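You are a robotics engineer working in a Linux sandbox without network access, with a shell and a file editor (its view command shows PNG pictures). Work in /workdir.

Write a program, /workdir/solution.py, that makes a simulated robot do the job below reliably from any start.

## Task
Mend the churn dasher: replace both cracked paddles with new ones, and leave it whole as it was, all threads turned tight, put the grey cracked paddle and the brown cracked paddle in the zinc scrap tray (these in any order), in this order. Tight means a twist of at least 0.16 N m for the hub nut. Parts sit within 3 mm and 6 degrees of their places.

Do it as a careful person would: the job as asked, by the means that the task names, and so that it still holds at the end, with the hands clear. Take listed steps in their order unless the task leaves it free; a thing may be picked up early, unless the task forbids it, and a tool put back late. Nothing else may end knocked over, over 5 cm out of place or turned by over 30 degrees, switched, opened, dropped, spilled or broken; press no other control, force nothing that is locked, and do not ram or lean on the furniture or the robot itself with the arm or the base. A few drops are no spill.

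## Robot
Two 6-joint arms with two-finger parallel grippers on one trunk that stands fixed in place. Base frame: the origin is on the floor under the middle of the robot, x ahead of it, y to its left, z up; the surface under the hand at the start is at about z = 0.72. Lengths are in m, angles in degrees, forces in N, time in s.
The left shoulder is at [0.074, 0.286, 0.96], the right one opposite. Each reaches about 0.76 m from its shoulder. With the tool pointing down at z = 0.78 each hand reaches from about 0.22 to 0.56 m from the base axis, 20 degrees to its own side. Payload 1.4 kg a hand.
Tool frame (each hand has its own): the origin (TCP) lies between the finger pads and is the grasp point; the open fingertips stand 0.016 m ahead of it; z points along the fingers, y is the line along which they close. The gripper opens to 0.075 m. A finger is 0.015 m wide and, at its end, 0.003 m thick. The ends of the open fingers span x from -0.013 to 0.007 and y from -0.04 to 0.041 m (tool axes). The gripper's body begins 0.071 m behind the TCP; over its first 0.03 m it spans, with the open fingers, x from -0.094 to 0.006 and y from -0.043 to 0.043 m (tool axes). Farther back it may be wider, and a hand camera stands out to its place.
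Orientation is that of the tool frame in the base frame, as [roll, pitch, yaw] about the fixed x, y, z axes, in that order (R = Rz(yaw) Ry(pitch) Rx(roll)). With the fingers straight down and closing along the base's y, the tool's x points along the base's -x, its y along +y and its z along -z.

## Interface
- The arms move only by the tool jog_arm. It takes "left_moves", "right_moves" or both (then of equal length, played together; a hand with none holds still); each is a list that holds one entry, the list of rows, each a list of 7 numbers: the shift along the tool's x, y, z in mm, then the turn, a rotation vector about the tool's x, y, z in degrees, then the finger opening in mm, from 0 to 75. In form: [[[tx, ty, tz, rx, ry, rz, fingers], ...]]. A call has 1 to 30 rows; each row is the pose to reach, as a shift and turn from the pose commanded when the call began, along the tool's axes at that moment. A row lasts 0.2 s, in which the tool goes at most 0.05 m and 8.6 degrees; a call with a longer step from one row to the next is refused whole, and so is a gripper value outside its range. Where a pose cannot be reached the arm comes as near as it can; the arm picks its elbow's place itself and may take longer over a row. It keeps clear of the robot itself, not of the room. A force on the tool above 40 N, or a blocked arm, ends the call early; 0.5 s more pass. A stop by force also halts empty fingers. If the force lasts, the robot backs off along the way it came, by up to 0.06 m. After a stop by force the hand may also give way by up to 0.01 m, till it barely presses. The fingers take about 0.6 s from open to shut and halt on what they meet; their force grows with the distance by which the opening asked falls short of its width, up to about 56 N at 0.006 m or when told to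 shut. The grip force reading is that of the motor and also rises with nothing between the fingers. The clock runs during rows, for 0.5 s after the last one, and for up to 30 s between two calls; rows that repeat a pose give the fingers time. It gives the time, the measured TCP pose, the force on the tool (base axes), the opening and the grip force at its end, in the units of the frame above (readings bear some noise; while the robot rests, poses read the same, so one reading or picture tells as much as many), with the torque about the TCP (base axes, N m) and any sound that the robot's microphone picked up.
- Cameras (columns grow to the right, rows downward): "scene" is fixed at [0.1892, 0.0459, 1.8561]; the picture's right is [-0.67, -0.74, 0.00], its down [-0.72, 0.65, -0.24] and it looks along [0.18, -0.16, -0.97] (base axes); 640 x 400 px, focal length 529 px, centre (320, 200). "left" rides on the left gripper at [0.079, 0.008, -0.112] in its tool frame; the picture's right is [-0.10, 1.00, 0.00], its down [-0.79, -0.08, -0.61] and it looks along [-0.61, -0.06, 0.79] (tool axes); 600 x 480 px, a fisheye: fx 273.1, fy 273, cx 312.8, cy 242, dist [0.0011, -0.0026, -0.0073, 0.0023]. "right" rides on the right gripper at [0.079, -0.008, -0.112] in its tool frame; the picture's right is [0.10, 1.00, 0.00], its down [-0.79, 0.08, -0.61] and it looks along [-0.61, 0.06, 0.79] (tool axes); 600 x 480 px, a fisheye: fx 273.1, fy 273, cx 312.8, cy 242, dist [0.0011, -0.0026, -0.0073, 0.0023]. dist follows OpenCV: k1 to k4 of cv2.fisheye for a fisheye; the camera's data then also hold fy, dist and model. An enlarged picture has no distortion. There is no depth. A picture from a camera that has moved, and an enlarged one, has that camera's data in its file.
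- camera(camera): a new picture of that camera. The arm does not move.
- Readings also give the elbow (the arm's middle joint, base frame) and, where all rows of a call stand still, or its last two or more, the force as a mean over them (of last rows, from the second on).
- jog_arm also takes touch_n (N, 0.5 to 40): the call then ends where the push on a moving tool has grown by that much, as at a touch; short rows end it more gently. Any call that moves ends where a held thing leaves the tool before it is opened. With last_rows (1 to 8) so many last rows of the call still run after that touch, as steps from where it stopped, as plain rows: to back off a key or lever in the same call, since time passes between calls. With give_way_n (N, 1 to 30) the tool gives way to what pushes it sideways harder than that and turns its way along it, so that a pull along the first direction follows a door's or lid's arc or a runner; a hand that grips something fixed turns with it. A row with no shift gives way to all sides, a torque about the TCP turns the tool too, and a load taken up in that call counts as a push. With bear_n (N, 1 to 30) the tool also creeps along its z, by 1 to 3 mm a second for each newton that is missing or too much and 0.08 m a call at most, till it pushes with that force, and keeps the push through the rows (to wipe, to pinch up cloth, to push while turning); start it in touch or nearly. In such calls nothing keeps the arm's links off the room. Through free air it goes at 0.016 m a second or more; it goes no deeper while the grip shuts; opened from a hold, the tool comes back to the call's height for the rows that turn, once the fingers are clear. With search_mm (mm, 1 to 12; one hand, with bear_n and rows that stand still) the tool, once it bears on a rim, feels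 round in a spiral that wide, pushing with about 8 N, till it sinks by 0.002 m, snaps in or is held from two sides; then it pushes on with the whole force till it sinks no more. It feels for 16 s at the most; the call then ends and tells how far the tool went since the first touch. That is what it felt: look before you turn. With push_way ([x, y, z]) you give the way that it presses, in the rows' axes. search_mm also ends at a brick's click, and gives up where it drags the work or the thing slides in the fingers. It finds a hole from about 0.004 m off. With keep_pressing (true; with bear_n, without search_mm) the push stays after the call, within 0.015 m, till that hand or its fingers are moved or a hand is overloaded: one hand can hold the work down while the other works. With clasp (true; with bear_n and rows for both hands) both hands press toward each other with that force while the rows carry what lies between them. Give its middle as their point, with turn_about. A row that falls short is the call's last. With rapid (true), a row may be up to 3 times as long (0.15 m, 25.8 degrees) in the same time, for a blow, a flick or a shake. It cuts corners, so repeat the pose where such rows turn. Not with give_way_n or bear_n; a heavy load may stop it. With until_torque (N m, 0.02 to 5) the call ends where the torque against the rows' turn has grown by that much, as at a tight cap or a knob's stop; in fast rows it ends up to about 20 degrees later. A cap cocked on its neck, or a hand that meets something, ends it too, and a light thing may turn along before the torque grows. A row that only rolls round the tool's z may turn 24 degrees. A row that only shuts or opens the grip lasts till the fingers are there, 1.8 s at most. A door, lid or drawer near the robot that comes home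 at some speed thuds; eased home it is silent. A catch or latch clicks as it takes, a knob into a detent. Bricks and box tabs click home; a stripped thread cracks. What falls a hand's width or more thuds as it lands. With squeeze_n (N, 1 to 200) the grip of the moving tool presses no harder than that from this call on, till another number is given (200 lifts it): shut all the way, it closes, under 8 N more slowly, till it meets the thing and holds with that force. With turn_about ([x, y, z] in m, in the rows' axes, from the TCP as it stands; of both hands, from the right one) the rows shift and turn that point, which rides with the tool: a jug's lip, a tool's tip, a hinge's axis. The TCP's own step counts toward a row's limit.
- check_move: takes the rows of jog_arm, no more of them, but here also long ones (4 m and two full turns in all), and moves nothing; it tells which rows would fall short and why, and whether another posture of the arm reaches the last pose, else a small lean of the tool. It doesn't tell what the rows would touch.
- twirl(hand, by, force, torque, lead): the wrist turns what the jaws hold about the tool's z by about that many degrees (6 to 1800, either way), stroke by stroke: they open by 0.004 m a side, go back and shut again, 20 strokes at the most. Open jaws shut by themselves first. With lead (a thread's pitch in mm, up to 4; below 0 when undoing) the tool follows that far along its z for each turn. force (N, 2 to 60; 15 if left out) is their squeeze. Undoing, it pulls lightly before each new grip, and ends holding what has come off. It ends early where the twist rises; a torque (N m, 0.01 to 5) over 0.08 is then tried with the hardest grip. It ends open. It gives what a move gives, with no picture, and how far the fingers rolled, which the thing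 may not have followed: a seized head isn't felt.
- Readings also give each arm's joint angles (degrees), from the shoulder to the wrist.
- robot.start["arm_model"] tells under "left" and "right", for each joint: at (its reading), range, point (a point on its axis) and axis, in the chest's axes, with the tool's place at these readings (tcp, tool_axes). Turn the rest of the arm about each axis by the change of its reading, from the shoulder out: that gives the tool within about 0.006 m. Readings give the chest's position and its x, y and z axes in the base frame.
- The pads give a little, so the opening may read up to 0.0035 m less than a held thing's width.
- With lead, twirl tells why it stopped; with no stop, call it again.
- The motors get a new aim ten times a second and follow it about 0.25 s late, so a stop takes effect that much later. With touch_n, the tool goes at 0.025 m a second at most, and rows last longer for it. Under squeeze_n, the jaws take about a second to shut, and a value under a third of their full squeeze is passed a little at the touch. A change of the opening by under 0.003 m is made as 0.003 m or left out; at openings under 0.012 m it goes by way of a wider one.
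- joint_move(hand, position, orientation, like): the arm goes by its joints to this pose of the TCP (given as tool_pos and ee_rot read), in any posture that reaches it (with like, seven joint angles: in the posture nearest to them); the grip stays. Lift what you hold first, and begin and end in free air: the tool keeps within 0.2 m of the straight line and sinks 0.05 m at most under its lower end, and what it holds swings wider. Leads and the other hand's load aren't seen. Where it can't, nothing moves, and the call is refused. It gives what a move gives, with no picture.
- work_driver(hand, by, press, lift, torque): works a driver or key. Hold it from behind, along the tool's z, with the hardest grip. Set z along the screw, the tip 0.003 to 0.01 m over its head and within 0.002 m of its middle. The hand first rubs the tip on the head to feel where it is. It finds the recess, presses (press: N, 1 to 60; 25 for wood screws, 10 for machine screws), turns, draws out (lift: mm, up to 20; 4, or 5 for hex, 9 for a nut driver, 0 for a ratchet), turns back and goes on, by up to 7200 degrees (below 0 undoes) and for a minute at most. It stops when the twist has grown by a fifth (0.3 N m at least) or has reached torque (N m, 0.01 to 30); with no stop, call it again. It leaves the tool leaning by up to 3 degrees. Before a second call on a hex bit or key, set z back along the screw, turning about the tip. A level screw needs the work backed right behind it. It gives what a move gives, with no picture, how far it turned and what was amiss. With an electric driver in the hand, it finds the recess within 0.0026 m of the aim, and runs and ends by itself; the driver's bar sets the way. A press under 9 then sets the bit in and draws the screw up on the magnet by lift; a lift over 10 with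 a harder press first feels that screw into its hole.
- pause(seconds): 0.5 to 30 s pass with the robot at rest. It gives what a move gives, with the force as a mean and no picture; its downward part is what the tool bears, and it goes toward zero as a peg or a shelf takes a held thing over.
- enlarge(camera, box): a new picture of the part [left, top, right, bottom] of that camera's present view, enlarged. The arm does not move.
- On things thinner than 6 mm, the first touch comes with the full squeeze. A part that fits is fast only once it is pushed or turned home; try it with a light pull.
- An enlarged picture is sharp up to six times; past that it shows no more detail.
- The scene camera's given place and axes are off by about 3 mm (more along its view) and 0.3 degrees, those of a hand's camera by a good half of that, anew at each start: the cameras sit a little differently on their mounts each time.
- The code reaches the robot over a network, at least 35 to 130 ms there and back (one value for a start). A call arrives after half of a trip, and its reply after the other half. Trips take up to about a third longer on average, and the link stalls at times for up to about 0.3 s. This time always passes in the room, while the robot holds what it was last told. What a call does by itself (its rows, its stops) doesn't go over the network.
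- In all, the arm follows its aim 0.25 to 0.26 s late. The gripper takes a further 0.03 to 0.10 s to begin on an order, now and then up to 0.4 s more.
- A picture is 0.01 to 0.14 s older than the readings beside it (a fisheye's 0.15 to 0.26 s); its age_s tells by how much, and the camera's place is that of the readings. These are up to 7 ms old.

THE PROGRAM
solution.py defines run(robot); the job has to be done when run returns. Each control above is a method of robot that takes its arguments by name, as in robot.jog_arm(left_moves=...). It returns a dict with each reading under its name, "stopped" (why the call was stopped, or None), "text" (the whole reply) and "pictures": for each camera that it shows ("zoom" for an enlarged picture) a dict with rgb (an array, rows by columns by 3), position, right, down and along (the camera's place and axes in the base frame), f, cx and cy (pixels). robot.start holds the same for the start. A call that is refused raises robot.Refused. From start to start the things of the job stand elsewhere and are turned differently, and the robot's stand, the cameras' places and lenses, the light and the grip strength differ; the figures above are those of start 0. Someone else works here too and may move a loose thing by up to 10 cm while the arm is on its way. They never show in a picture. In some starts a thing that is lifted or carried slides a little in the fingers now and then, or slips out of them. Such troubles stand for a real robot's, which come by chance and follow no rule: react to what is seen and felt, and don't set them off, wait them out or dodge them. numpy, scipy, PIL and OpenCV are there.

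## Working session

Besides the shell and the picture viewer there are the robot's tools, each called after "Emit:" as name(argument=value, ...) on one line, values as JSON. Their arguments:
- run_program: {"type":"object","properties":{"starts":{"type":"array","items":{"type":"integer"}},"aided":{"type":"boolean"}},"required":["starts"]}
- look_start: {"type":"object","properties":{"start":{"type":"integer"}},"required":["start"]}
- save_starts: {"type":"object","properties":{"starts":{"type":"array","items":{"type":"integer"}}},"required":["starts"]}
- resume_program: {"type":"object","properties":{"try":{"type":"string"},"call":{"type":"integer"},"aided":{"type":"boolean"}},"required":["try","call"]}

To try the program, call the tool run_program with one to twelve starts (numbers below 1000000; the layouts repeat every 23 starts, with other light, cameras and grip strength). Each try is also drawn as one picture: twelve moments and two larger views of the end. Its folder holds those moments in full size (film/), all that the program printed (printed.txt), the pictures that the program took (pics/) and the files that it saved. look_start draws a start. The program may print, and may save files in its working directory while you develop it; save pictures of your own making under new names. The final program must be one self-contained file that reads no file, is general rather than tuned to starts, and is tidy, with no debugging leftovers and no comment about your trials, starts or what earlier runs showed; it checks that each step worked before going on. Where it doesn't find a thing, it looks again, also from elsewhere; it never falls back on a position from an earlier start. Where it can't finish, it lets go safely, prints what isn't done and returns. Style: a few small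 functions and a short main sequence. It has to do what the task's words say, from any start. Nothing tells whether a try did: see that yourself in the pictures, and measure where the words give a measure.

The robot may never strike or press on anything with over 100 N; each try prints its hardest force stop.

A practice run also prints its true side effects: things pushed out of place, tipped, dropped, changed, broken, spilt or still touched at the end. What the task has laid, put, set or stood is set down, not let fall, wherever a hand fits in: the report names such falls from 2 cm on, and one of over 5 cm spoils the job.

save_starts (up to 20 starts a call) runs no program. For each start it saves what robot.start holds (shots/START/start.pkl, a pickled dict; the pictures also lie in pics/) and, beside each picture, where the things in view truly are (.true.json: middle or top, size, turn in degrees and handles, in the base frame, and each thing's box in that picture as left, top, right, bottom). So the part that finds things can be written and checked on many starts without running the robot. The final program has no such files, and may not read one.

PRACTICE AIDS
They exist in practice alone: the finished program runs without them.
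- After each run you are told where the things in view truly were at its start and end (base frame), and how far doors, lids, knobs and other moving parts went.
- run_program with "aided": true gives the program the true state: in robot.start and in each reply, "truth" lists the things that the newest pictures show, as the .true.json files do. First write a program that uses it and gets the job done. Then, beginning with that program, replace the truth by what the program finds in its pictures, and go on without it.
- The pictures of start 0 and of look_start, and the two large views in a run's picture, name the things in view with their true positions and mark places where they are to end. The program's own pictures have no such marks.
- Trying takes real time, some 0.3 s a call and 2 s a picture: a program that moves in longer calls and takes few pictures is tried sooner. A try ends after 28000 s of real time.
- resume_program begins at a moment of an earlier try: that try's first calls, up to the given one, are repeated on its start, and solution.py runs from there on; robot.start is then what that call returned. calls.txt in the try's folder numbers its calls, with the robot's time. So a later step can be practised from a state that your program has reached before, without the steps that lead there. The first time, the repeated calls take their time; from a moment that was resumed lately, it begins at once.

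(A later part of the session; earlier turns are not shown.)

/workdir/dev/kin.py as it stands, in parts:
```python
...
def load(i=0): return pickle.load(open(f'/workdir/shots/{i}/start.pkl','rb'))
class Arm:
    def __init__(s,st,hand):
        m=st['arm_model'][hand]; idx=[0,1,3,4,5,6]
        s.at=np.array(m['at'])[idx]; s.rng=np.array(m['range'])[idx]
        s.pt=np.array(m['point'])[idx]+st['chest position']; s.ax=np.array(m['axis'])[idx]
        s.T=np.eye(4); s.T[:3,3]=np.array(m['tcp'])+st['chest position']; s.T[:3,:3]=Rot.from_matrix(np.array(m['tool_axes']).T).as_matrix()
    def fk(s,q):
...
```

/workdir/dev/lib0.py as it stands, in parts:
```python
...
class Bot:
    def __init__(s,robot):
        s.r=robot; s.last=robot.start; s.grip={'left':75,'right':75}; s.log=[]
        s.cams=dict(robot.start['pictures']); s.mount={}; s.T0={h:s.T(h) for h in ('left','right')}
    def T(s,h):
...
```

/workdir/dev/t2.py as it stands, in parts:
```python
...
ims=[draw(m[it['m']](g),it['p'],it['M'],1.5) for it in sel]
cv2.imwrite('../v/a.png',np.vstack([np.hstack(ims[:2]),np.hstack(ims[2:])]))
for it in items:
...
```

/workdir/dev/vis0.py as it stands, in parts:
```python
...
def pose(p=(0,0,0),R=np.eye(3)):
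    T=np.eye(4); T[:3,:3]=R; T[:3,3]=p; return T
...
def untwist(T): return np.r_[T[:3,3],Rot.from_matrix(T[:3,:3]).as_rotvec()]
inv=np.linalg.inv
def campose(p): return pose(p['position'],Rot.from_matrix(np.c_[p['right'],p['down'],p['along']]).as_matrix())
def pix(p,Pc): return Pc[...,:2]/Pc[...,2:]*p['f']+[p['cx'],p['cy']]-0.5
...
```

View /workdir/v/a.png

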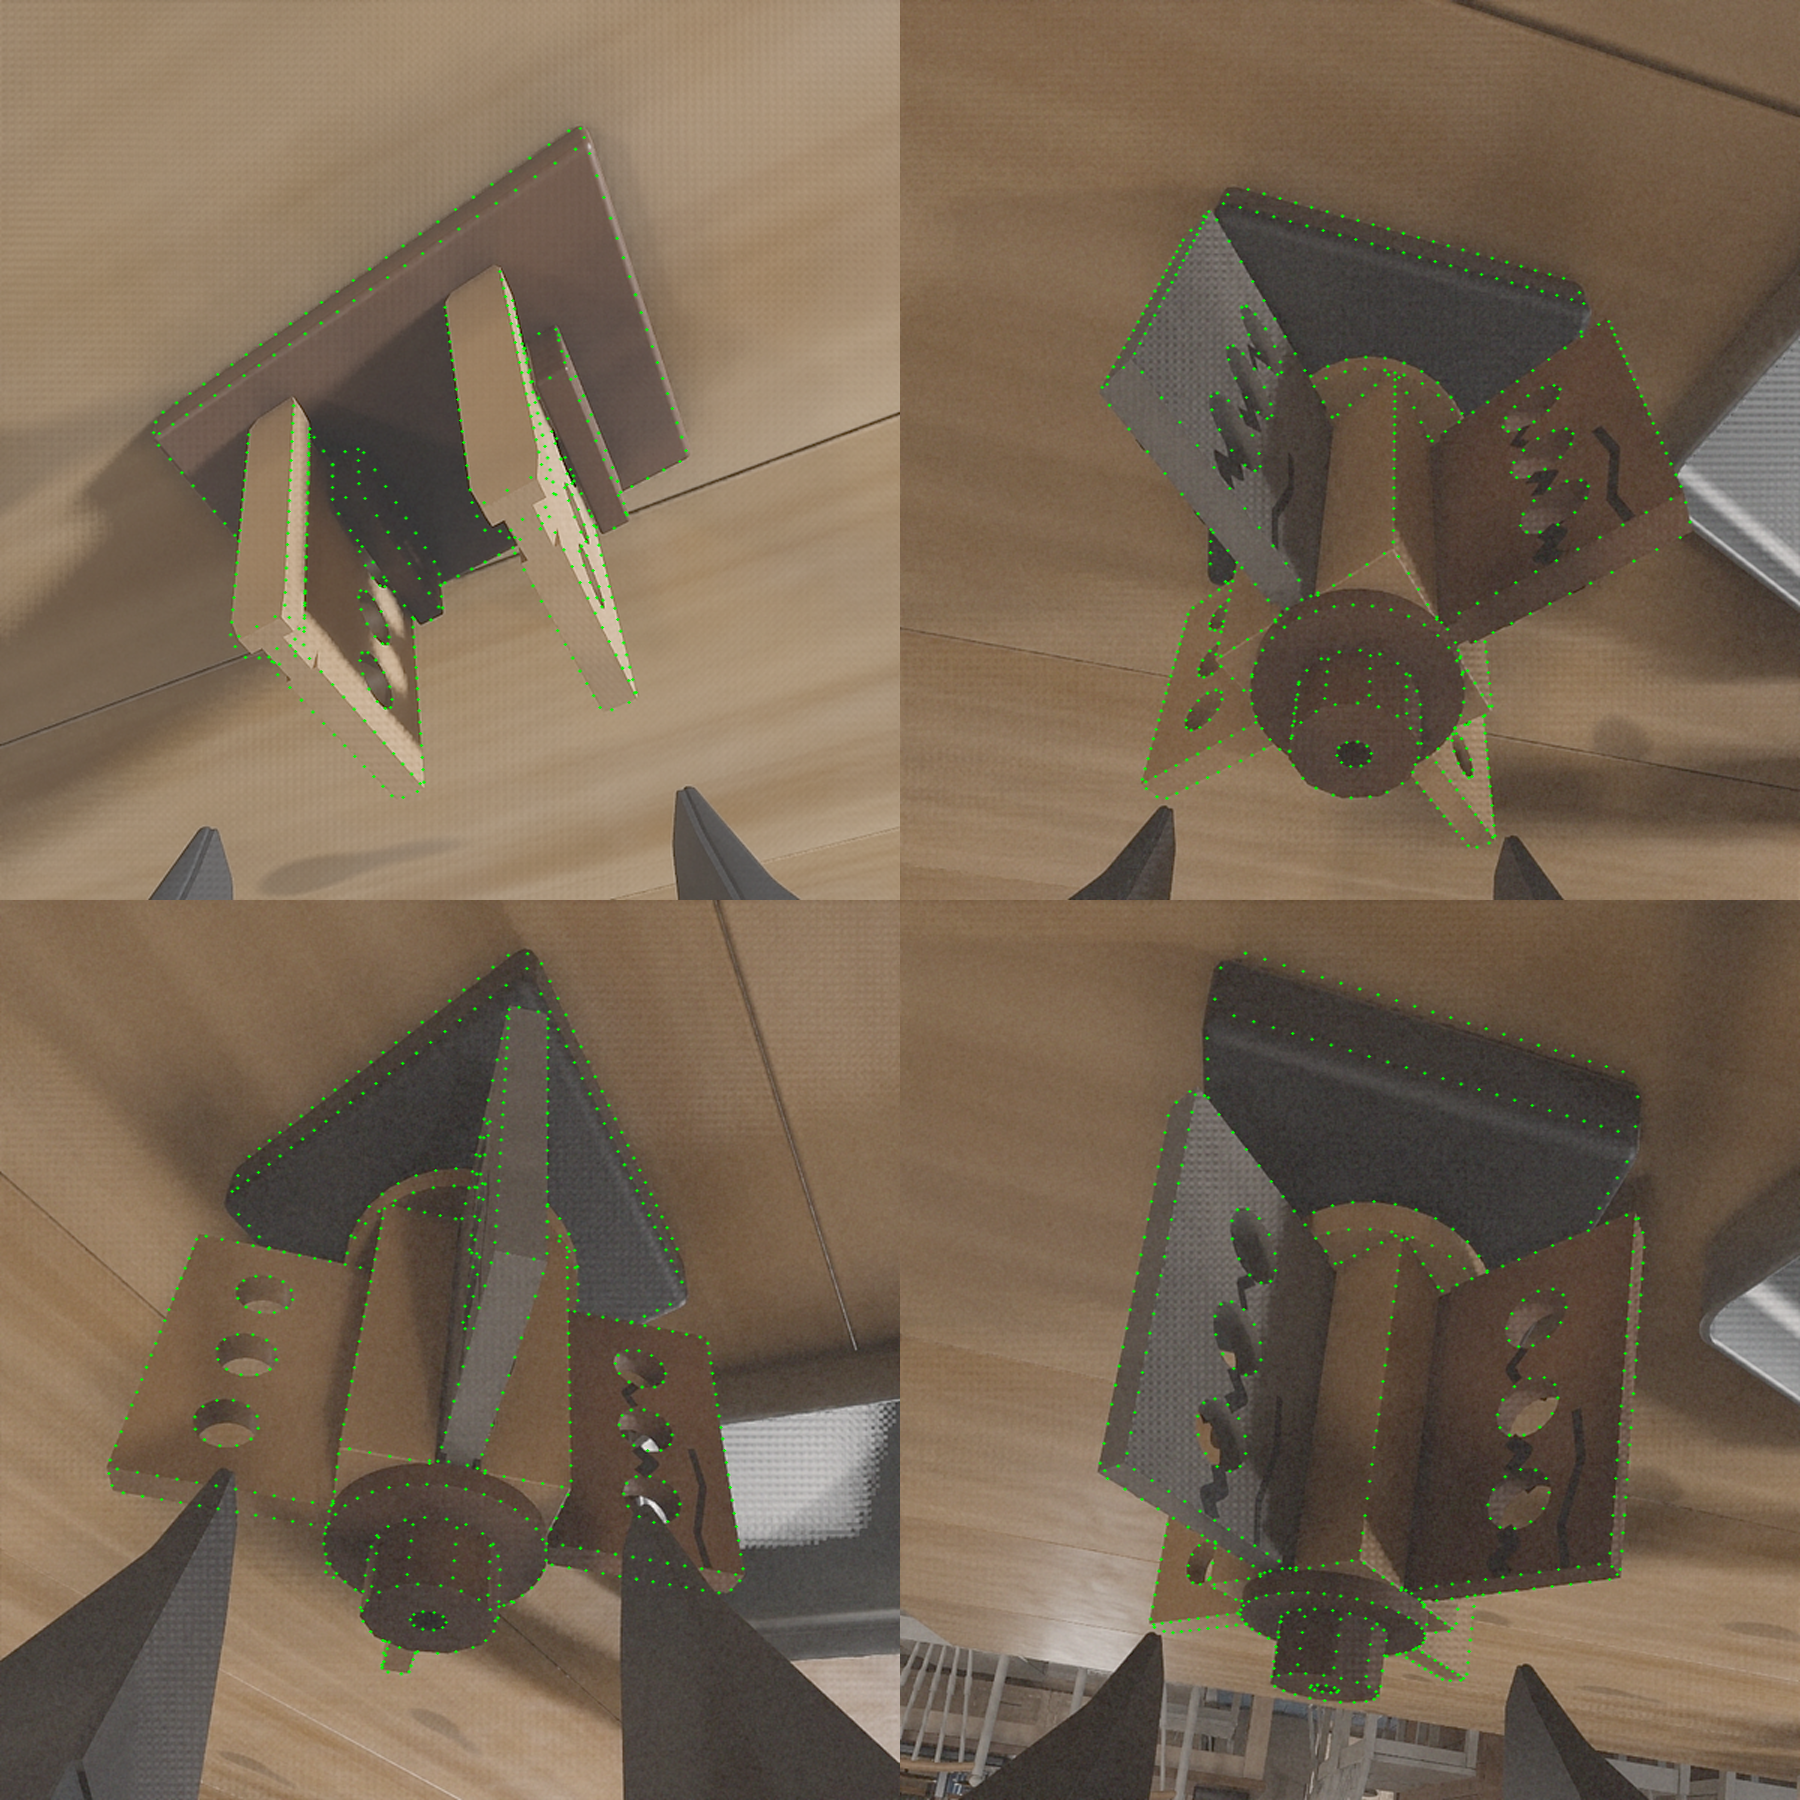

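```bash
cd /workdir/dev; cat > t3.py <<'EOF'
from vis0 import *
from kin import Arm,load
import pickle
from scipy.optimize import least_squares
items,g=pickle.load(open('items2.pkl','rb'))
def jac(arm,q):
    T=arm.fk(q);return np.array([untwist(inv(T)@arm.fk(q+np.eye(6)[j]*.01))/np.radians(.01) for j in range(6)]).T
for use in ([4,5,6,7,8,9,10],[4,6,9]):
  print('use',use)
  for st in (1,11,13,19,21,6):
    arm=Arm(load(st),'right');A=[];Y=[];ks=[]
    for it in items:
        if it['st']!=st or it['cam']!='right': continue
        h='right';r=it['read'];T=pose(r[h+'_tool_pos'],Rot.from_euler('xyz',r[h+'_ee_rot'],degrees=True).as_matrix());q=np.array(r[h+'_joint angles'])[[0,1,3,4,5,6]]
        if q[3]>86: continue
        Tt=it['W']@inv(it['M'])@inv(campose(it['p']))@T;e=untwist(inv(T)@Tt)
        J=jac(arm,q);B=np.zeros((6,3));B[:3]=T[:3,:3].T
        A.append(np.c_[J,np.eye(6),B]);Y.append(e);ks.append(it['k'])
        fk=untwist(inv(T)@arm.fk(q))
    w=1/np.r_[[.0005]*3,[.003]*3];pr=1/np.r_[[.01]*3,[.04]*3,[.0015]*3,[.003]*3,[.001]*3]
    AA=np.vstack([a*w[:,None] for a,k in zip(A,ks) if k in use]+[np.diag(pr)]);YY=np.concatenate([y*w for y,k in zip(Y,ks) if k in use]+[np.zeros(15)])
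    x=np.linalg.lstsq(AA,YY)[0];res=np.array([y-a@x for a,y in zip(A,Y)])*np.r_[[1e3]*3,[57.3]*3]
    print(st,'dq',np.round(np.degrees(x[:6]),1),'mount',np.round(x[6:9]*1e3,1),np.round(np.degrees(x[9:12]),1),'base',np.round(x[12:]*1e3,1),'rms',np.round(res.std(0),2),'max',np.round(abs(res).max(0),1),'fk',np.round(fk[:3]*1e3,1))
EOF
python3 t3.py
```

```text
use [4, 5, 6, 7, 8, 9, 10]
1 dq [-0.6 -0.3  0.3 -0.3 -1.8 -0.6] mount [ 1.2  1.2 -2.9] [-0.1  0.3 -0. ] base [-1.3 -0.3  0.8] rms [0.51 0.41 0.46 0.12 0.13 0.2 ] max [0.9 0.7 0.7 0.2 0.3 0.5] fk [ 0.1  0.1 -0.5]
11 dq [-0.5 -1.6  1.6 -3.4 -2.2 -3.3] mount [ 3.3 -0.1  1. ] [ 0.1 -0.1 -0. ] base [-10.   -0.    0.4] rms [1.53 0.73 1.18 0.2  0.15 0.11] max [2.5 1.3 2.2 0.3 0.3 0.2] fk [ 0.5 -0.   0.5]
13 dq [ 0.5 -0.7  1.  -1.   2.   2.6] mount [-1.3  0.3  0.6] [-0.1  0.2  0. ] base [-1.6 -0.7  0.5] rms [0.45 0.8  0.38 0.12 0.09 0.23] max [0.7 1.3 0.6 0.2 0.2 0.5] fk [ 0.4 -0.1 -0.1]
19 dq [-0.  -0.   0.   1.   0.3  3. ] mount [ 3.8  1.6 -3. ] [-0.1  0.3  0. ] base [2.1 0.1 0.9] rms [0.48 0.82 0.19 0.1  0.1  0.14] max [0.7 1.2 0.4 0.2 0.2 0.2] fk [-0.2  0.  -0. ]
21 dq [-0.7 -0.   0.3 -0.1 -1.   4.2] mount [ 1.2  2.1 -2.4] [-0.1  0.4  0. ] base [ 1.2 -0.9  0.9] rms [0.54 0.75 0.21 0.15 0.19 0.16] max [0.9 1.1 0.4 0.3 0.5 0.3] fk [ 0.3 -0.1 -0.2]
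6 dq [-0.2 -0.5  0.6 -1.  -1.1 -5.5] mount [ 0.6 -0.3 -2.2] [ 0.   0.3 -0. ] base [-1.4  0.2  1.2] rms [0.63 0.61 0.43 0.13 0.06 0.11] max [1.1 1.3 0.9 0.3 0.1 0.2] fk [ 0.1  0.2 -0.4]
use [4, 6, 9]
1 dq [-0.6 -0.6 -0.1  0.5 -1.8 -0.6] mount [ 1.2  1.  -0.6] [-0.1  0.3 -0. ] base [-0.6 -0.2  0.1] rms [0.59 0.56 1.   0.19 0.13 0.2 ] max [1.5 0.9 2.2 0.3 0.2 0.5] fk [ 0.1  0.1 -0.5]
11 dq [-0.4 -2.6  2.7 -3.4 -2.2 -3.2] mount [ 4.  -0.1  1.6] [ 0.1 -0.1 -0. ] base [-5.3 -0.3 -1.3] rms [2.32 0.83 1.62 0.25 0.16 0.13] max [4.2 1.3 3.5 0.4 0.4 0.2] fk [ 0.5 -0.   0.5]
13 dq [ 0.5 -0.7  0.7 -0.6  2.   2.6] mount [-1.6  0.1  0.9] [-0.1  0.1  0. ] base [-1.  -0.2 -0.2] rms [0.57 0.88 0.49 0.22 0.15 0.21] max [1.5 1.6 0.8 0.4 0.4 0.4] fk [ 0.4 -0.1 -0.1]
19 dq [-0.   0.2 -0.4  1.3  0.3  3. ] mount [ 2.7  1.4 -2.2] [-0.   0.3  0. ] base [0.2 0.2 0.5] rms [0.83 1.25 0.33 0.11 0.1  0.13] max [2.2 2.  0.8 0.3 0.2 0.2] fk [-0.2  0.  -0. ]
21 dq [-0.8  0.1 -0.1  0.3 -1.1  4.2] mount [ 0.4  1.5 -1.6] [-0.1  0.3  0. ] base [ 0.1 -0.3  0.6] rms [0.82 1.07 0.22 0.2  0.17 0.15] max [2.  2.3 0.4 0.5 0.5 0.3] fk [ 0.3 -0.1 -0.2]
6 dq [-0.1 -0.7  0.3 -0.3 -1.2 -5.4] mount [ 0.1 -0.1 -0.6] [ 0.1  0.2 -0. ] base [-0.8 -0.   0.2] rms [0.75 0.68 0.9  0.22 0.04 0.11] max [1.9 1.  2.1 0.5 0.1 0.2] fk [ 0.1  0.2 -0.4]
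```

```bash
cd /workdir/dev; cat > p1_geo.py <<'EOF'
"""Mends the churn dasher, then lays the cracked paddles in the scrap tray.

Things are found by fitting their edges to the pictures. Each look through a
hand's camera also refines that arm's calibration. Lengths are in m, angles in
degrees, and a pose is a 4 x 4 matrix.
"""
from collections import namedtuple
from itertools import product

import cv2
import numpy as np
from numpy.linalg import inv, norm, solve
from scipy.spatial import ConvexHull
from scipy.spatial.transform import Rotation

TABLE = 0.72
HUB_TOP, STUD_TOP = 0.1345, 0.150
NUT_HEIGHT, NUT_FLANGE, NUT_PITCH = 0.024, 0.0065, 0.00125
UP = np.array([0.0, 0.0, 1.0])


class Trouble(Exception):
    """A step did not work."""


# ---------------------------------------------------------------- poses

def shift(x=0.0, y=0.0, z=0.0):
    pose = np.eye(4)
    pose[:3, 3] = x, y, z
    return pose


def turn(axis, degrees):
    pose, (i, j) = np.eye(4), {"x": (1, 2), "y": (2, 0), "z": (0, 1)}[axis]
    c, s = np.cos(np.radians(degrees)), np.sin(np.radians(degrees))
    pose[[i, i, j, j], [i, j, i, j]] = c, -s, s, c
    return pose


def to_pose(vector):
    """The pose for a shift and a rotation vector (radians)."""
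    pose = shift(*vector[:3])
    pose[:3, :3] = cv2.Rodrigues(np.array(vector[3:], float))[0]
    return pose


def to_vector(pose):
    return np.r_[pose[:3, 3], Rotation.from_matrix(pose[:3, :3]).as_rotvec()]


def moved(pose, points):
    return np.asarray(points) @ pose[:3, :3].T + pose[:3, 3]


def about(point, rotation):
    return shift(*point) @ rotation @ shift(*-np.asarray(point))


def heading(pose):
    return np.degrees(np.arctan2(pose[1, 0], pose[0, 0]))


def apart(a, b):
    """The distance and the angle between two poses."""
    gap = to_vector(inv(a) @ b)
    return norm(gap[:3]), np.degrees(norm(gap[3:]))


def spread(shifts, degrees):
    """A pose's covariance from its deviations along and about each axis."""
    return np.diag(np.r_[np.ones(3) * shifts, np.ones(3) * np.radians(degrees)] ** 2)


def adjoint(pose):
    """Takes a small motion given in the frame `pose` to the parent frame."""
    axes = pose[:3, :3]
    return np.block([[axes, np.cross(pose[:3, 3], axes.T).T], [np.zeros((3, 3)), axes]])


def hand_pose(point, yaw, lean):
    """Fingers down, camera toward `yaw`, the wrist leaning to the camera's side."""
    return shift(*point) @ turn("z", yaw) @ turn("x", 180) @ turn("y", -lean)


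# ---------------------------------------------------------------- shapes

# marks: rows of a point on an edge, the edge's direction and its two faces' normals
# smooth: marks that show only on the outline; solids: convex bodies that hide marks
Shape = namedtuple("Shape", "marks smooth solids")


def solid(corners):
    planes = np.unique(ConvexHull(corners).equations.round(6), axis=0)
    return Shape(np.zeros((0, 4, 3)), np.zeros(0, bool), [planes])


def prism(outline, bottom, top, edges="top bottom sides", round_=False, pace=0.004):
    outline = np.c_[outline, np.zeros(len(outline))]
    sides = np.roll(outline, -1, 0) - outline
    normals = np.cross(sides, UP) / norm(sides, axis=1)[:, None]
    marks, smooth = [], []
    for k, (corner, side, normal) in enumerate(zip(outline, sides, normals)):
        lines = {"top": (corner + top * UP, side, UP),
                 "bottom": (corner + bottom * UP, side, -UP),
                 "sides": (corner + bottom * UP, (top - bottom) * UP, normals[k - 1])}
        for name in edges.split():
            start, line, other = lines[name]
            count = max(1, round(norm(line) / pace))
            marks += [(start + line * (i + 0.5) / count, line / norm(line), normal, other)
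                      for i in range(count)]
            smooth += [round_ and name == "sides"] * count
    body = outline[::2] if len(outline) > 20 else outline
    solids = solid(np.r_[body + bottom * UP, body + top * UP]).solids
    return Shape(np.array(marks).reshape(-1, 4, 3), np.array(smooth, bool), solids)


def ring(radius, count=12):
    """The edge of a hole in a face that looks up."""
    points = np.c_[circle(1, count), np.zeros(count)]
    marks = [(radius * point, np.cross(UP, point), UP, UP) for point in points]
    return Shape(np.array(marks), np.zeros(count, bool), [])


def circle(radius, count):
    angles = np.arange(count) * 2 * np.pi / count
    return radius * np.c_[np.cos(angles), np.sin(angles)]


def strip(x0, x1, width):
    return [(x0, -width / 2), (x1, -width / 2), (x1, width / 2), (x0, width / 2)]


def rounded(length, width, radius):
    centres = np.array(strip(radius - length / 2, length / 2 - radius, width - 2 * radius))
    arc = circle(radius, 12)
    return [centres[k] + arc[(6 + 3 * k + i) % 12] for k in range(4) for i in range(4)]


def put(pose, shape):
    marks = shape.marks @ pose[:3, :3].T
    marks[:, 0] += pose[:3, 3]
    return Shape(marks, shape.smooth, [planes @ inv(pose) for planes in shape.solids])


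def join(*shapes):
    return Shape(np.concatenate([shape.marks for shape in shapes]),
                 np.concatenate([shape.smooth for shape in shapes]),
                 [planes for shape in shapes for planes in shape.solids])


def blank(shape):
    """The shape as something that only hides other things."""
    return Shape(shape.marks[:0], shape.smooth[:0], shape.solids)


# A paddle's frame is at its middle, with its T-shaped tongue toward -x.
PADDLE = join(
    prism(strip(-0.0325, -0.0255, 0.015), -0.040, 0.045, "top sides", pace=0.003),
    prism(strip(-0.0255, -0.0185, 0.006), -0.045, 0.045, "top bottom"),
    prism(strip(-0.0185, 0.0325, 0.009), -0.045, 0.045, pace=0.003),
    *[put(shift(0.0095, -side * 0.0045, z) @ turn("x", side * 90), ring(0.0078))
      for side in (-1, 1) for z in (-0.025, 0, 0.025)])
NUT = join(
    prism(circle(0.027, 40), 0, NUT_FLANGE, round_=True),
    prism(circle(0.0157, 24), NUT_FLANGE, NUT_HEIGHT, round_=True),
    put(shift(z=NUT_HEIGHT), ring(0.0041)), put(turn("x", 180), ring(0.0041)))
HUB = join(
    prism(rounded(0.109, 0.109, 0.004), 0, 0.018, round_=True, pace=0.008),
    prism(circle(0.0363, 40), 0.038, 0.044, "top"),
    prism(circle(0.004, 10), HUB_TOP, STUD_TOP, "top sides", round_=True, pace=0.002),
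    put(turn("z", 45), prism(strip(-0.026, 0.026, 0.052), 0.044, HUB_TOP)))
REST = join(
    prism(strip(-0.0416, 0.0416, 0.128), 0, 0.011),
    *[put(shift(y=y + side), prism(strip(-0.0115, 0.0355, 0.0085), 0.011, 0.033, "top sides"))
      for y in (-0.03, 0.03) for side in (-0.0094, 0.0094)])
TRAY = join(
    prism(rounded(0.2, 0.15, 0.012), 0, 0.03, round_=True, pace=0.006)._replace(solids=[]),
    blank(prism(rounded(0.196, 0.146, 0.012), 0, 0.028)))
FINGER = solid([(0.006, 0, 0.016), (-0.002, 0, 0.016), (0.006, 0.003, 0.016),
                (0.008, 0, -0.07), (0.008, 0.02, -0.06), (-0.08, 0, -0.07), (-0.08, 0.01, -0.07)])

SLOTS = [turn("z", 45 + 90 * k) @ shift(0.0457, 0, 0.089) for k in range(4)]
REST_SLOTS = [shift(0, y, 0.0565) for y in (-0.03, 0.03)]
NUT_SEAT = shift(z=HUB_TOP)
STANDING = shift(z=0.045)
EOF
cat > p2_vis.py <<'EOF'


# ---------------------------------------------------------------- pictures

Fit = namedtuple("Fit", "pose score covariance")


def picture_pose(picture):
    pose = shift(*picture["position"])
    axes = np.c_[picture["right"], picture["down"], picture["along"]]
    pose[:3, :3] = Rotation.from_matrix(axes).as_matrix()
    return pose


def in_sight(shape, eye):
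    """The marks of a shape that can be seen from `eye`, given in the shape's frame."""
    points = shape.marks[:, 0]
    facing = np.einsum("nkd,nd->nk", shape.marks[:, 2:], eye - points) > 0
    shown = np.where(shape.smooth, facing[:, 0] != facing[:, 1], facing.any(1))
    planes = np.concatenate(shape.solids)
    firsts = np.cumsum([0] + [len(s) for s in shape.solids[:-1]])
    near = points[shown] @ planes[:, :3].T + planes[:, 3] + 2e-4
    fall = near - (planes[:, :3] @ eye + planes[:, 3] + 2e-4)
    crossing = near / np.where(np.abs(fall) < 1e-12, -1e-12, fall)
    enters = np.maximum.reduceat(np.where(fall > 1e-12, crossing, 0), firsts, axis=1)
    leaves = np.minimum.reduceat(np.where(fall > 1e-12, 1, crossing), firsts, axis=1)
    return shape.marks[shown][(enters.clip(0) >= leaves.clip(None, 1)).all(1)]


class View:
    """A picture without distortion, its camera's pose and what hides things in it."""

    def __init__(self, picture, pose, cover=None):
        self.rgb, self.pose, self.cover = picture["rgb"], pose, cover
        self.focal, self.centre = picture["f"], np.array([picture["cx"], picture["cy"]]) - 0.5
        self.size = np.array(self.rgb.shape[1::-1])
        self.image = cv2.GaussianBlur(np.log(self.rgb.astype(np.float32) + 12), (0, 0), 0.8)
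        self.maps = {}

    def pixels(self, points):
        return points[:, :2] / points[:, 2:].clip(0.01) * self.focal + self.centre

    def marks(self, shape, pose):
        if self.cover:
            shape = join(shape, put(inv(pose), self.cover))
        return in_sight(shape, (inv(pose) @ self.pose)[:3, 3])

    def project(self, marks, pose, border=4):
        """The marks in the camera's frame, their pixels and the edges' normals there."""
        seen = inv(self.pose) @ pose
        points = moved(seen, marks[:, 0])
        pixels = self.pixels(points)
        along = self.pixels(points + 1e-3 * marks[:, 1] @ seen[:3, :3].T) - pixels
        length = norm(along, axis=1) + 1e-9
        keep = ((pixels > border) & (pixels < self.size - 1 - border)).all(1)
        keep &= (points[:, 2] > 0.02) & (length * points[:, 2] > 2.5e-4 * self.focal)
        return points[keep], pixels[keep], (along[:, ::-1] * (1, -1) / length[:, None])[keep]

    def edges(self, pixels, normals, reach):
        """How far along each normal the picture's edge lies, and how clear it is."""
        step = max(1.0, reach / 3)
        count = int(3 * reach / step) + 4
        across = np.arange(-count, count + 1) * step
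        along = normals[:, ::-1] * (1, -1)
        grid = (pixels[:, None, None] + normals[:, None, None] * across[:, None, None]
                + along[:, None, None] * np.arange(-3, 4)[:, None]).astype(np.float32)
        colours = cv2.remap(self.image, grid.reshape(len(pixels), -1, 2), None, cv2.INTER_LINEAR,
                            borderMode=cv2.BORDER_REPLICATE).reshape(*grid.shape[:3], 3).mean(2)
        change = norm(colours[:, 2:] - colours[:, :-2], axis=2)
        before, here, after = change[:, :-2], change[:, 1:-1], change[:, 2:]
        peak = (here >= before) & (here > after)
        bend = np.where(peak, before - 2 * here + after, -1)
        offsets = across[2:-2] + step * 0.5 * (before - after) / bend
        grain = 0.04 + 1.5 * np.percentile(change, 30, axis=1)[:, None]
        weights = peak * here ** 2 / (here ** 2 + grain ** 2) * np.exp(-0.5 * (offsets / reach) ** 2)
        total = weights.sum(1)
        return (weights * offsets).sum(1) / (total + 1e-9), total / (total + 0.3), weights.max(1)

    def fit(self, shape, pose, prior, reaches=(8, 6, 4, 3, 2, 2, 1.5, 1.2, 1, 1)):
        """Draws the shape's pose onto the picture's edges; `prior` is its covariance."""
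        start, stiffness = inv(pose), inv(prior)
        for k, reach in enumerate(reaches):
            if k % 4 == 0:
                marks = self.marks(shape, pose)
            points, pixels, normals = self.project(marks, pose)
            if len(points) < 20:
                return Fit(pose, 0.0, prior)
            offsets, weights, clear = self.edges(pixels, normals, reach)
            slope = np.c_[normals, -(normals * points[:, :2]).sum(1) / points[:, 2]]
            slope *= self.focal / points[:, 2:]
            jacobian = np.c_[slope, np.cross(points, slope)] @ adjoint(inv(self.pose) @ pose)
            weighted = jacobian.T * weights / (5 * reach ** 2)
            information = weighted @ jacobian + stiffness
            pull = weighted @ offsets - stiffness @ to_vector(start @ pose)
            pose = pose @ to_pose(solve(information, pull))
        return Fit(pose, clear.sum() / (len(clear) + 10), inv(information))

    def edge_maps(self, cell):
        """Coarse maps of edge strength for twelve directions."""
        if cell not in self.maps:
            smooth = cv2.GaussianBlur(self.image, (0, 0), 0.45 * cell)
            dx, dy = cv2.Scharr(smooth, -1, 1, 0) / 16, cv2.Scharr(smooth, -1, 0, 1) / 16
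            xx, yy, xy = (dx * dx).sum(2), (dy * dy).sum(2), (dx * dy).sum(2)
            strength = np.sqrt(np.hypot(xx - yy, 2 * xy))
            strength /= strength + 0.03 + cv2.blur(strength, (8 * cell, 8 * cell))
            angle = np.arctan2(2 * xy, xx - yy)
            maps = [cv2.GaussianBlur(strength * np.cos(angle - k * np.pi / 6).clip(0) ** 2,
                                     (0, 0), 0.6 * cell)[::cell, ::cell] for k in range(12)]
            self.maps[cell] = np.pad(maps - np.mean(maps, 0), ((0, 0), (60, 60), (60, 60)))
        return self.maps[cell]

    def slide(self, shape, pose, reach, cell):
        """Slides the shape's outline over the picture; gives the best match and its pixel shift."""
        points, pixels, normals = self.project(self.marks(shape, pose), pose, -10 * cell)
        if len(points) < 20:
            return -1.0, np.zeros(2)
        some = np.linspace(0, len(points) - 1, min(len(points), 160)).astype(int)
        maps, span = self.edge_maps(cell), min(48, int(reach / cell) + 1)
        windows = np.lib.stride_tricks.sliding_window_view(maps, (2 * span + 1,) * 2, (1, 2))
        way = np.round(np.arctan2(normals[some, 1], normals[some, 0]) * 12 / np.pi).astype(int) % 12
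        left, top = (np.round(pixels[some] / cell).astype(int) + 60 - span).T
        match = windows[way, top, left].sum(0) / (len(some) + 10)
        best = np.unravel_index(match.argmax(), match.shape)
        return match[best], (np.array(best[::-1]) - span) * cell

    def search(self, shape, stances, spots, pace, keep=4):
        """The likeliest poses of a thing on the table, each within `pace` of one of the spots."""
        middle, found = shape.marks[:, 0].mean(0), []
        cell = int(np.clip(0.0025 * self.focal / norm(self.pose[:3, 3] - (*spots[0], TABLE)), 2, 6))
        for spot, stance in product(spots, stances):
            pose = shift(*spot, TABLE) @ stance
            point = moved(pose, middle)
            seen = moved(inv(self.pose), point)
            if seen[2] < 0.05:
                continue
            match, offset = self.slide(shape, pose, 0.7 * pace * self.focal / seen[2], cell)
            ray = self.pose[:3, :3] @ (seen + (*offset * seen[2] / self.focal, 0))
            if ray[2] < -0.02:
                there = self.pose[:3, 3] + ray * (point[2] - self.pose[2, 3]) / ray[2]
                found.append((match, shift(*there - point) @ pose))
        poses = []
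        for _, pose in sorted(found, key=lambda entry: -entry[0]):
            if not any(np.less(apart(pose, other), (0.01, 12)).all() for other in poses):
                poses.append(pose)
            if len(poses) == keep:
                break
        return poses
EOF
cat > p3_arm.py <<'EOF'


# ---------------------------------------------------------------- arms

JOINTS = [0, 1, 3, 4, 5, 6]
FLAT = [0, 1, 5]
PLAY = spread(0.0007, 0.2)
Sight = namedtuple("Sight", "thing read joints seen covariance")


class Dropped(Trouble):
    """What a hand held has left it."""


class Arm:
    """One arm. Its poses are true ones: the readings corrected by the calibration."""

    def __init__(self, robot, side, state):
        self.robot, self.side, self.state = robot, side, state
        model, chest = robot.start["arm_model"][side], robot.start["chest position"]
        self.home, self.limits = np.array(model["at"])[JOINTS], np.array(model["range"])[JOINTS]
        self.points = np.array(model["point"])[JOINTS] + chest
        self.axes = np.array(model["axis"])[JOINTS]
        self.axes /= norm(self.axes, axis=1)[:, None]
        self.tool = shift(*np.add(model["tcp"], chest))
        self.tool[:3, :3] = Rotation.from_matrix(np.transpose(model["tool_axes"])).as_matrix()
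        self.lens = robot.start["pictures"][side]
        self.given_mount = inv(self.read()) @ picture_pose(self.lens)
        self.offsets, self.mount, self.sights = np.zeros(6), self.given_mount, []
        self.aim, self.opening, self.holds = self.read(), 75, None

    def reading(self, name):
        return np.array(self.state[f"{self.side}_{name}"], float)

    def read(self):
        pose = shift(*self.reading("tool_pos"))
        pose[:3, :3] = Rotation.from_euler("xyz", self.reading("ee_rot"), degrees=True).as_matrix()
        return pose

    def joints(self):
        return self.reading("joint angles")[JOINTS]

    def forward(self, joints):
        """The tool's pose for these joint angles, and its Jacobian in the tool's frame."""
        pose, columns = np.eye(4), []
        for point, axis, angle in zip(self.points, self.axes, np.radians(joints - self.home)):
            columns.append((moved(pose, point), pose[:3, :3] @ axis))
            joint = to_pose((0, 0, 0, *axis * angle))
            joint[:3, 3] = point - joint[:3, :3] @ point
            pose = pose @ joint
        pose = pose @ self.tool
        points, axes = np.transpose(columns, (1, 0, 2))
        return pose, np.c_[np.cross(axes, pose[:3, 3] - points) @ pose[:3, :3], axes @ pose[:3, :3]].T

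    def inverse(self, pose, margin=3):
        """The joint readings for a pose, or None where it is out of reach."""
        low, high = (self.limits + np.outer([1, 1, 6, 1, 1, 1], (margin, -margin))).T
        low, high = low + self.offsets.clip(0), high + self.offsets.clip(None, 0)
        joints = np.array([0, 30, 90, 45, 90, 0.0])
        way = pose[:2, 3] - self.points[0, :2]
        joints[0] = np.degrees(np.arctan2(way[1], way[0])) * self.axes[0, 2]
        weights = np.array([5, 5, 5, 1, 1, 1.0])
        for _ in range(25):
            here, jacobian = self.forward(joints)
            gap, jacobian = to_vector(inv(here) @ pose) * weights, jacobian * weights[:, None]
            if norm(gap) < 2e-4:
                return joints - self.offsets
            step = np.degrees(solve(jacobian.T @ jacobian + 1e-4 * np.eye(6), jacobian.T @ gap))
            before, joints = joints, np.clip(joints + step / max(1, abs(step).max() / 40), low, high)
            if abs(joints - before).max() < 1e-3:
                break
        return None

    def reaches(self, *poses):
        return all(self.inverse(pose, margin=5) is not None for pose in poses)

    def error(self, joints):
        return inv(self.forward(joints)[0]) @ self.forward(joints + self.offsets)[0]

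    def pose(self):
        return self.read() @ self.error(self.joints())

    def calibrate(self, thing, view, fit):
        """Refits the joints' offsets and the camera's mount to all sights of upright things."""
        self.sights.append(Sight(thing, self.read(), self.joints(), inv(view.pose) @ fit.pose,
                                 fit.covariance))
        things = list({id(sight.thing): sight.thing for sight in self.sights}.values())
        deviations = np.r_[np.radians([0.5, 0.7, 0.7, 2.5, 2.5, 4]), [0.0015] * 3,
                           np.radians([0.2] * 3), [0.005, 0.005, 0.012] * len(things)]
        values = np.zeros(len(deviations))
        for _ in range(3):
            information, pull = np.diag(deviations ** -2.0), -values / deviations ** 2
            for sight in self.sights:
                first = 12 + 3 * [thing is sight.thing for thing in things].index(True)
                x, y, yaw = values[first:first + 3]
                self.offsets = np.degrees(values[:6])
                self.mount = self.given_mount @ to_pose(values[6:12])
                from_tool = adjoint(inv(self.mount @ sight.seen))
                jacobian = np.zeros((6, len(values)))
                jacobian[:, :6] = from_tool @ self.forward(sight.joints + self.offsets)[1]
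                jacobian[:, 6:12] = adjoint(inv(sight.seen))
                jacobian[FLAT, range(first, first + 3)] = -1
                seen = sight.read @ self.error(sight.joints) @ self.mount @ sight.seen
                gap = to_vector(inv(seen) @ sight.thing @ to_pose((x, y, 0, 0, 0, yaw)))
                weighted = jacobian.T @ inv(sight.covariance + from_tool @ PLAY @ from_tool.T)
                information, pull = information + weighted @ jacobian, pull + weighted @ gap
            values = values + solve(information, pull)
        self.offsets, self.mount = np.degrees(values[:6]), self.given_mount @ to_pose(values[6:12])
        return self.pose() @ self.mount @ self.sights[-1].seen

    def view(self, points):
        """An enlarged picture from the hand's camera that shows these points."""
        pose = self.pose() @ self.mount
        rays = moved(inv(pose), points)
        off_axis = norm(rays[:, :2], axis=1)[:, None] + 1e-9
        angles = np.arctan2(off_axis, rays[:, 2:]).clip(0, 0.8)
        pixels = rays[:, :2] / off_axis * angles * self.lens["f"] + (self.lens["cx"], self.lens["cy"])
        middle, half = (pixels.min(0) + pixels.max(0)) / 2, max(40, np.ptp(pixels, axis=0).max() / 2)
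        size = self.lens["rgb"].shape[1::-1]
        box = [int(v) for v in np.r_[np.clip(middle - half, 0, size), np.clip(middle + half, 0, size)]]
        picture = self.robot.enlarge(camera=self.side, box=box)["pictures"]["zoom"]
        finger = put(shift(y=self.reading("opening") / 2), FINGER)
        fingers = join(finger, put(np.diag([1.0, -1, 1, 1]), finger))
        return View(picture, pose, put(self.pose(), fingers))

    def play(self, aims, openings=None, **options):
        """Runs the hand through these aims, given as readings; tells why it stopped early."""
        openings = openings or [self.opening] * len(aims)
        for first in range(0, len(aims), 30):
            batch = list(zip(aims, openings))[first:first + 30]
            rows = [[*map(float, to_vector(inv(self.aim) @ aim) * np.repeat([1000, 180 / np.pi], 3)),
                     float(opening)] for aim, opening in batch]
            reply = self.robot.jog_arm(**{f"{self.side}_moves": [rows]}, **options)
            self.state.update(reply)
            self.aim, self.opening = batch[-1]
            if self.holds and self.reading("opening") < self.holds - 0.004:
                self.aim, self.holds = self.read(), None
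                raise Dropped(f"a part slipped out of the {self.side} hand")
            if reply["stopped"]:
                self.aim = self.read()
                return reply["stopped"]
        return None

    def path(self, pose, speed, straight):
        """Aims that lead to a pose, in a straight line or joint by joint, easing in and out."""
        joints = self.inverse(pose, margin=0.5)
        if joints is None:
            raise Trouble(f"the {self.side} arm cannot reach {pose[:3, 3].round(3)}")
        start, goal = self.joints(), pose @ inv(self.error(joints))
        gap = to_vector(inv(self.aim) @ goal)
        distance, angle = norm(gap[:3]), max(np.degrees(norm(gap[3:])), abs(joints - start).max())
        count = int(np.ceil(max(distance / (0.2 * speed), angle / 5.5, 1)))
        while True:
            parts = np.arange(1, count + 1) / count
            parts = 0.5 * parts + 0.25 * (1 - np.cos(np.pi * parts))
            if straight:
                aims = [self.aim @ to_pose(gap * part) for part in parts]
            else:
                slip = to_vector(inv(self.forward(start)[0]) @ self.aim)
                aims = [self.forward(start + (joints - start) * part)[0] @ to_pose(slip * (1 - part))
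                        for part in parts[:-1]] + [goal]
            steps = [apart(a, b) for a, b in zip([self.aim] + aims, aims)]
            if np.less(steps, (0.048, 8.3)).all():
                return aims
            count += 1

    def push(self, pose, speed=0.04, **options):
        """Moves the aim to a pose, whatever the hand bears against."""
        return self.play(self.path(pose, speed, True), **options)

    def move(self, pose, speed=0.1, straight=True, within=None):
        """Moves through free air; with `within`, corrects until the hand is that close."""
        for _ in range(4):
            self.aim = self.read()
            stopped = self.play(self.path(pose, speed, straight))
            if stopped:
                raise Trouble(f"the {self.side} arm was stopped: {stopped}")
            distance, angle = apart(self.pose(), pose)
            if within is None or distance + 0.001 * angle < within:
                return
            straight = True

    def fingers(self, opening, **options):
        self.holds = None
        self.play([self.aim], [opening], **options)
EOF
cat > dbg.py <<'EOF'


import pickle as _pk, time as _time, os as _os
np.set_printoptions(precision=4,suppress=True,linewidth=170)
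_LOG=open('dev.txt','w'); _T0=_time.time()
def L(*a):
    print(*a,file=_LOG,flush=True)
def draw(view,items,z=1.5):
    im=cv2.resize((255*(view.rgb[:,:,::-1]/255.)**.6).astype(np.uint8),None,fx=z,fy=z,interpolation=cv2.INTER_CUBIC)
    for (s,T),col in zip(items,[(0,255,0),(0,255,255),(255,0,255),(255,255,0)]*5):
        for a in view.project(view.marks(s,T),T)[1]: cv2.circle(im,tuple(np.round(((a+.5)*z-.5)*8).astype(int)),7,col,-1,cv2.LINE_AA,3)
    return im
def fmt(T):
    e=Rotation.from_matrix(T[:3,:3]).as_euler('xyz',degrees=True); return '[%.1f %.1f %.1f | %.1f %.1f %.1f]'%(*T[:3,3]*1e3,*e)
def fv(T):
    v=to_vector(T); return '(%.1f %.1f %.1f | %.1f %.1f %.1f)'%(*v[:3]*1e3,*np.degrees(v[3:]))
def tru(state,name,near=None):
    t=[t for t in state.get('truth',[]) if name in t['name'] and 'centre' in t and 'rest' not in t['name']]
    if near is not None and t: t=[min(t,key=lambda t:norm(np.array(t['centre'])-near))]
    return [(x['centre'],x['yaw'],x['tilt']) for x in t]
def show(a,tag=''):
    s=a.state; L(tag,'t',s['time_s'],fmt(a.pose()),'F',a.reading('force'),'M',a.reading('ft_torque'),'op',a.reading('opening'),a.reading('grip_force'),'q',a.joints(),s['stopped'] or '',s.get('sound',''))
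_N=[0]
def keep(view,tag,**k):
    _N[0]+=1; _pk.dump(dict(rgb=view.rgb,f=view.focal,c=view.centre,pose=view.pose,cover=view.cover and tuple(view.cover),**k),open('v%03d_%s.pkl'%(_N[0],tag),'wb'))
EOF
cat > t4.py <<'EOF'
exec(open('p1_geo.py').read()+open('p2_vis.py').read()+open('p3_arm.py').read()+open('dbg.py').read())
import pickle,time,types
items,g=pickle.load(open('items2.pkl','rb'))
D=join(HUB,put(NUT_SEAT,NUT),*[put(s,PADDLE) for s in SLOTS]);R=join(REST,*[put(s,PADDLE) for s in REST_SLOTS])
ims=[]
for st in (11,19,6):
    start=pickle.load(open(f'../shots/{st}/start.pkl','rb'));robot=types.SimpleNamespace(start=start);state=dict(start)
    arms={h:Arm(robot,h,state) for h in('left','right')};thing={}
    for it in items:
        if it['st']!=st or it['cam']=='scene' or it['k'] in(7,10): continue
        a=arms[it['cam']];state.update(it['read']);t0=time.time()
        finger=put(shift(y=.0375),FINGER);cov=put(a.pose(),join(finger,put(np.diag([1.,-1,1,1]),finger)))
        v=View(it['p'],a.pose()@a.mount,cov);S=R if it['isr'] else D;W=thing.setdefault(it['cam'],it['W'])
        A=adjoint(inv(W)@a.pose());pr=A@spread(.005,4)@A.T
        c=v.search(S,[turn('z',heading(W)+d) for d in(-8,-4,0,4,8)],[W[:2,3]],.04)
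        f=max((v.fit(S,p,pr) for p in c),key=lambda f:f.score);t1=time.time()
        P=a.calibrate(W,v,f)
        print(st,it['k'],round(f.score,2),fv(inv(it['M'])@inv(v.pose)@f.pose),'cal',fv(inv(W)@P),np.round(a.offsets,1),'%.2f %.2f'%(t1-t0,time.time()-t1))
        if st==19 and it['k'] in(2,6): ims.append(draw(v,[(S,f.pose)]))
cv2.imwrite('../v/a.png',np.hstack(ims))
t0=time.time();print(a.inverse(hand_pose((.5,-.3,.88),120,20)),a.inverse(hand_pose((.6,-.3,.98),120,20)),time.time()-t0)
EOF
python3 t4.py
```

```text
11 2 0.44 (0.0 0.1 0.1 | -0.1 -0.9 -0.1) cal (3.3 0.8 -0.0 | 0.0 0.1 0.1) [ 0.3 -0.3 -0.1 -1.7  1.  -4.5] 0.33 0.01
11 3 0.62 (-0.4 -0.0 0.0 | 0.0 0.1 0.0) cal (7.2 -2.1 0.3 | 0.1 0.5 0.8) [ 0.7 -0.2 -0.1 -2.3  1.8 -3.6] 0.20 0.01
11 4 0.59 (-0.8 -0.1 1.4 | 0.0 -0.1 0.0) cal (12.9 2.9 -0.0 | -0.0 0.2 -0.2) [-0.1 -0.4  0.2 -3.1 -2.  -2.8] 0.40 0.01
11 5 0.59 (-0.5 -0.2 1.0 | -0.0 -0.1 0.0) cal (15.8 3.2 0.3 | -0.0 0.0 -0.1) [-0.2 -0.2  0.2 -3.3 -2.1 -2.9] 0.52 0.01
11 6 0.64 (-0.3 -0.4 0.7 | 0.1 -0.1 -0.0) cal (15.9 3.0 -0.3 | 0.3 0.2 0.1) [-0.2 -0.3  0.3 -3.5 -2.1 -3.2] 0.40 0.01
11 8 0.33 (-6.4 0.0 1.5 | -0.3 0.5 -0.1) cal (13.7 3.9 -0.1 | -0.1 0.7 -0.1) [-0.2 -0.2 -0.7 -2.8 -2.  -2.9] 0.38 0.02
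11 9 0.63 (-0.6 0.3 0.8 | -0.1 -0.1 -0.0) cal (17.1 2.2 -0.4 | -0.3 -0.1 0.1) [-0.3 -0.2 -0.7 -2.9 -2.2 -3.1] 0.27 0.02
19 2 0.56 (-0.5 -0.1 0.1 | -0.1 0.3 -0.1) cal (-3.2 -3.0 -0.0 | 0.0 -0.1 0.1) [-0.2 -0.1 -0.2  1.4 -0.9  1.4] 0.33 0.01
19 3 0.61 (-0.4 0.0 -0.0 | -0.0 0.3 -0.0) cal (-3.6 -3.7 0.1 | 0.2 -0.1 0.1) [-0.3 -0.1 -0.2  1.4 -1.3  1.3] 0.22 0.01
19 4 0.61 (-0.5 -0.1 1.3 | -0.0 -0.2 0.0) cal (-1.4 -0.7 -0.0 | 0.0 -0.0 0.1) [-0.  -0.1 -0.1  1.7 -0.   3. ] 0.42 0.01
19 5 0.61 (-0.4 -0.0 1.1 | -0.0 -0.2 -0.0) cal (-0.9 -1.3 0.0 | 0.0 0.0 -0.5) [ 0.2 -0.1 -0.1  1.7  0.2  3.6] 0.26 0.01
19 6 0.65 (-0.3 -0.3 0.8 | 0.1 -0.1 -0.0) cal (-1.7 2.4 0.0 | 0.2 0.1 -0.6) [ 0.2 -0.  -0.2  1.5  0.5  3.7] 0.19 0.01
19 8 0.56 (-0.5 -0.0 0.7 | 0.0 -0.3 0.0) cal (-2.5 1.2 0.5 | 0.1 -0.3 -0.4) [ 0.1 -0.2  0.1  1.5  0.4  3.5] 0.19 0.01
19 9 0.66 (-0.3 0.5 0.8 | -0.1 -0.1 0.0) cal (-4.3 -1.2 0.0 | -0.1 -0.0 -0.3) [ 0.  -0.2  0.1  1.3  0.3  3.2] 0.20 0.01
6 2 0.63 (-0.1 -0.0 -0.4 | -0.0 -0.3 -0.0) cal (2.0 1.9 -0.0 | -0.0 0.0 -0.1) [ 0.2 -0.2 -0.1 -0.1  1.4  0.6] 0.15 0.00
6 3 0.59 (-0.3 0.0 -0.1 | 0.0 0.0 -0.1) cal (2.1 2.4 0.5 | 0.0 0.2 0.3) [ 0.4 -0.1 -0.1 -0.5  1.7  1.1] 0.17 0.01
6 4 0.65 (-0.7 -0.1 1.3 | -0.0 -0.1 0.0) cal (-0.0 1.7 -0.1 | -0.0 -0.0 -0.2) [-0.  -0.4 -0.2  0.2 -1.2 -5.1] 0.50 0.01
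6 5 0.63 (-0.5 -0.2 1.0 | -0.0 -0.1 -0.0) cal (1.2 1.9 0.2 | 0.1 0.0 -0.1) [-0.1 -0.3 -0.3  0.1 -1.2 -5.2] 0.36 0.01
6 6 0.66 (-0.2 -0.4 0.7 | 0.1 -0.1 -0.0) cal (2.3 0.4 -0.2 | 0.2 0.1 0.0) [-0.1 -0.4 -0.1 -0.  -1.2 -5.5] 0.30 0.02
6 8 0.6 (-0.6 -0.1 0.6 | 0.0 -0.3 0.0) cal (4.2 0.3 -0.3 | 0.0 -0.2 0.3) [-0.1 -0.3  0.1 -0.3 -1.2 -5.6] 0.46 0.02
6 9 0.6 (-0.3 0.4 0.7 | -0.0 -0.1 0.0) cal (2.9 -0.9 -0.4 | -0.1 -0.0 0.4) [-0.1 -0.2  0.  -0.4 -1.3 -5.7] 0.27 0.02
[  1.9201  35.6487  79.959   55.2305 108.8033  65.9809] None 0.017515182495117188
```

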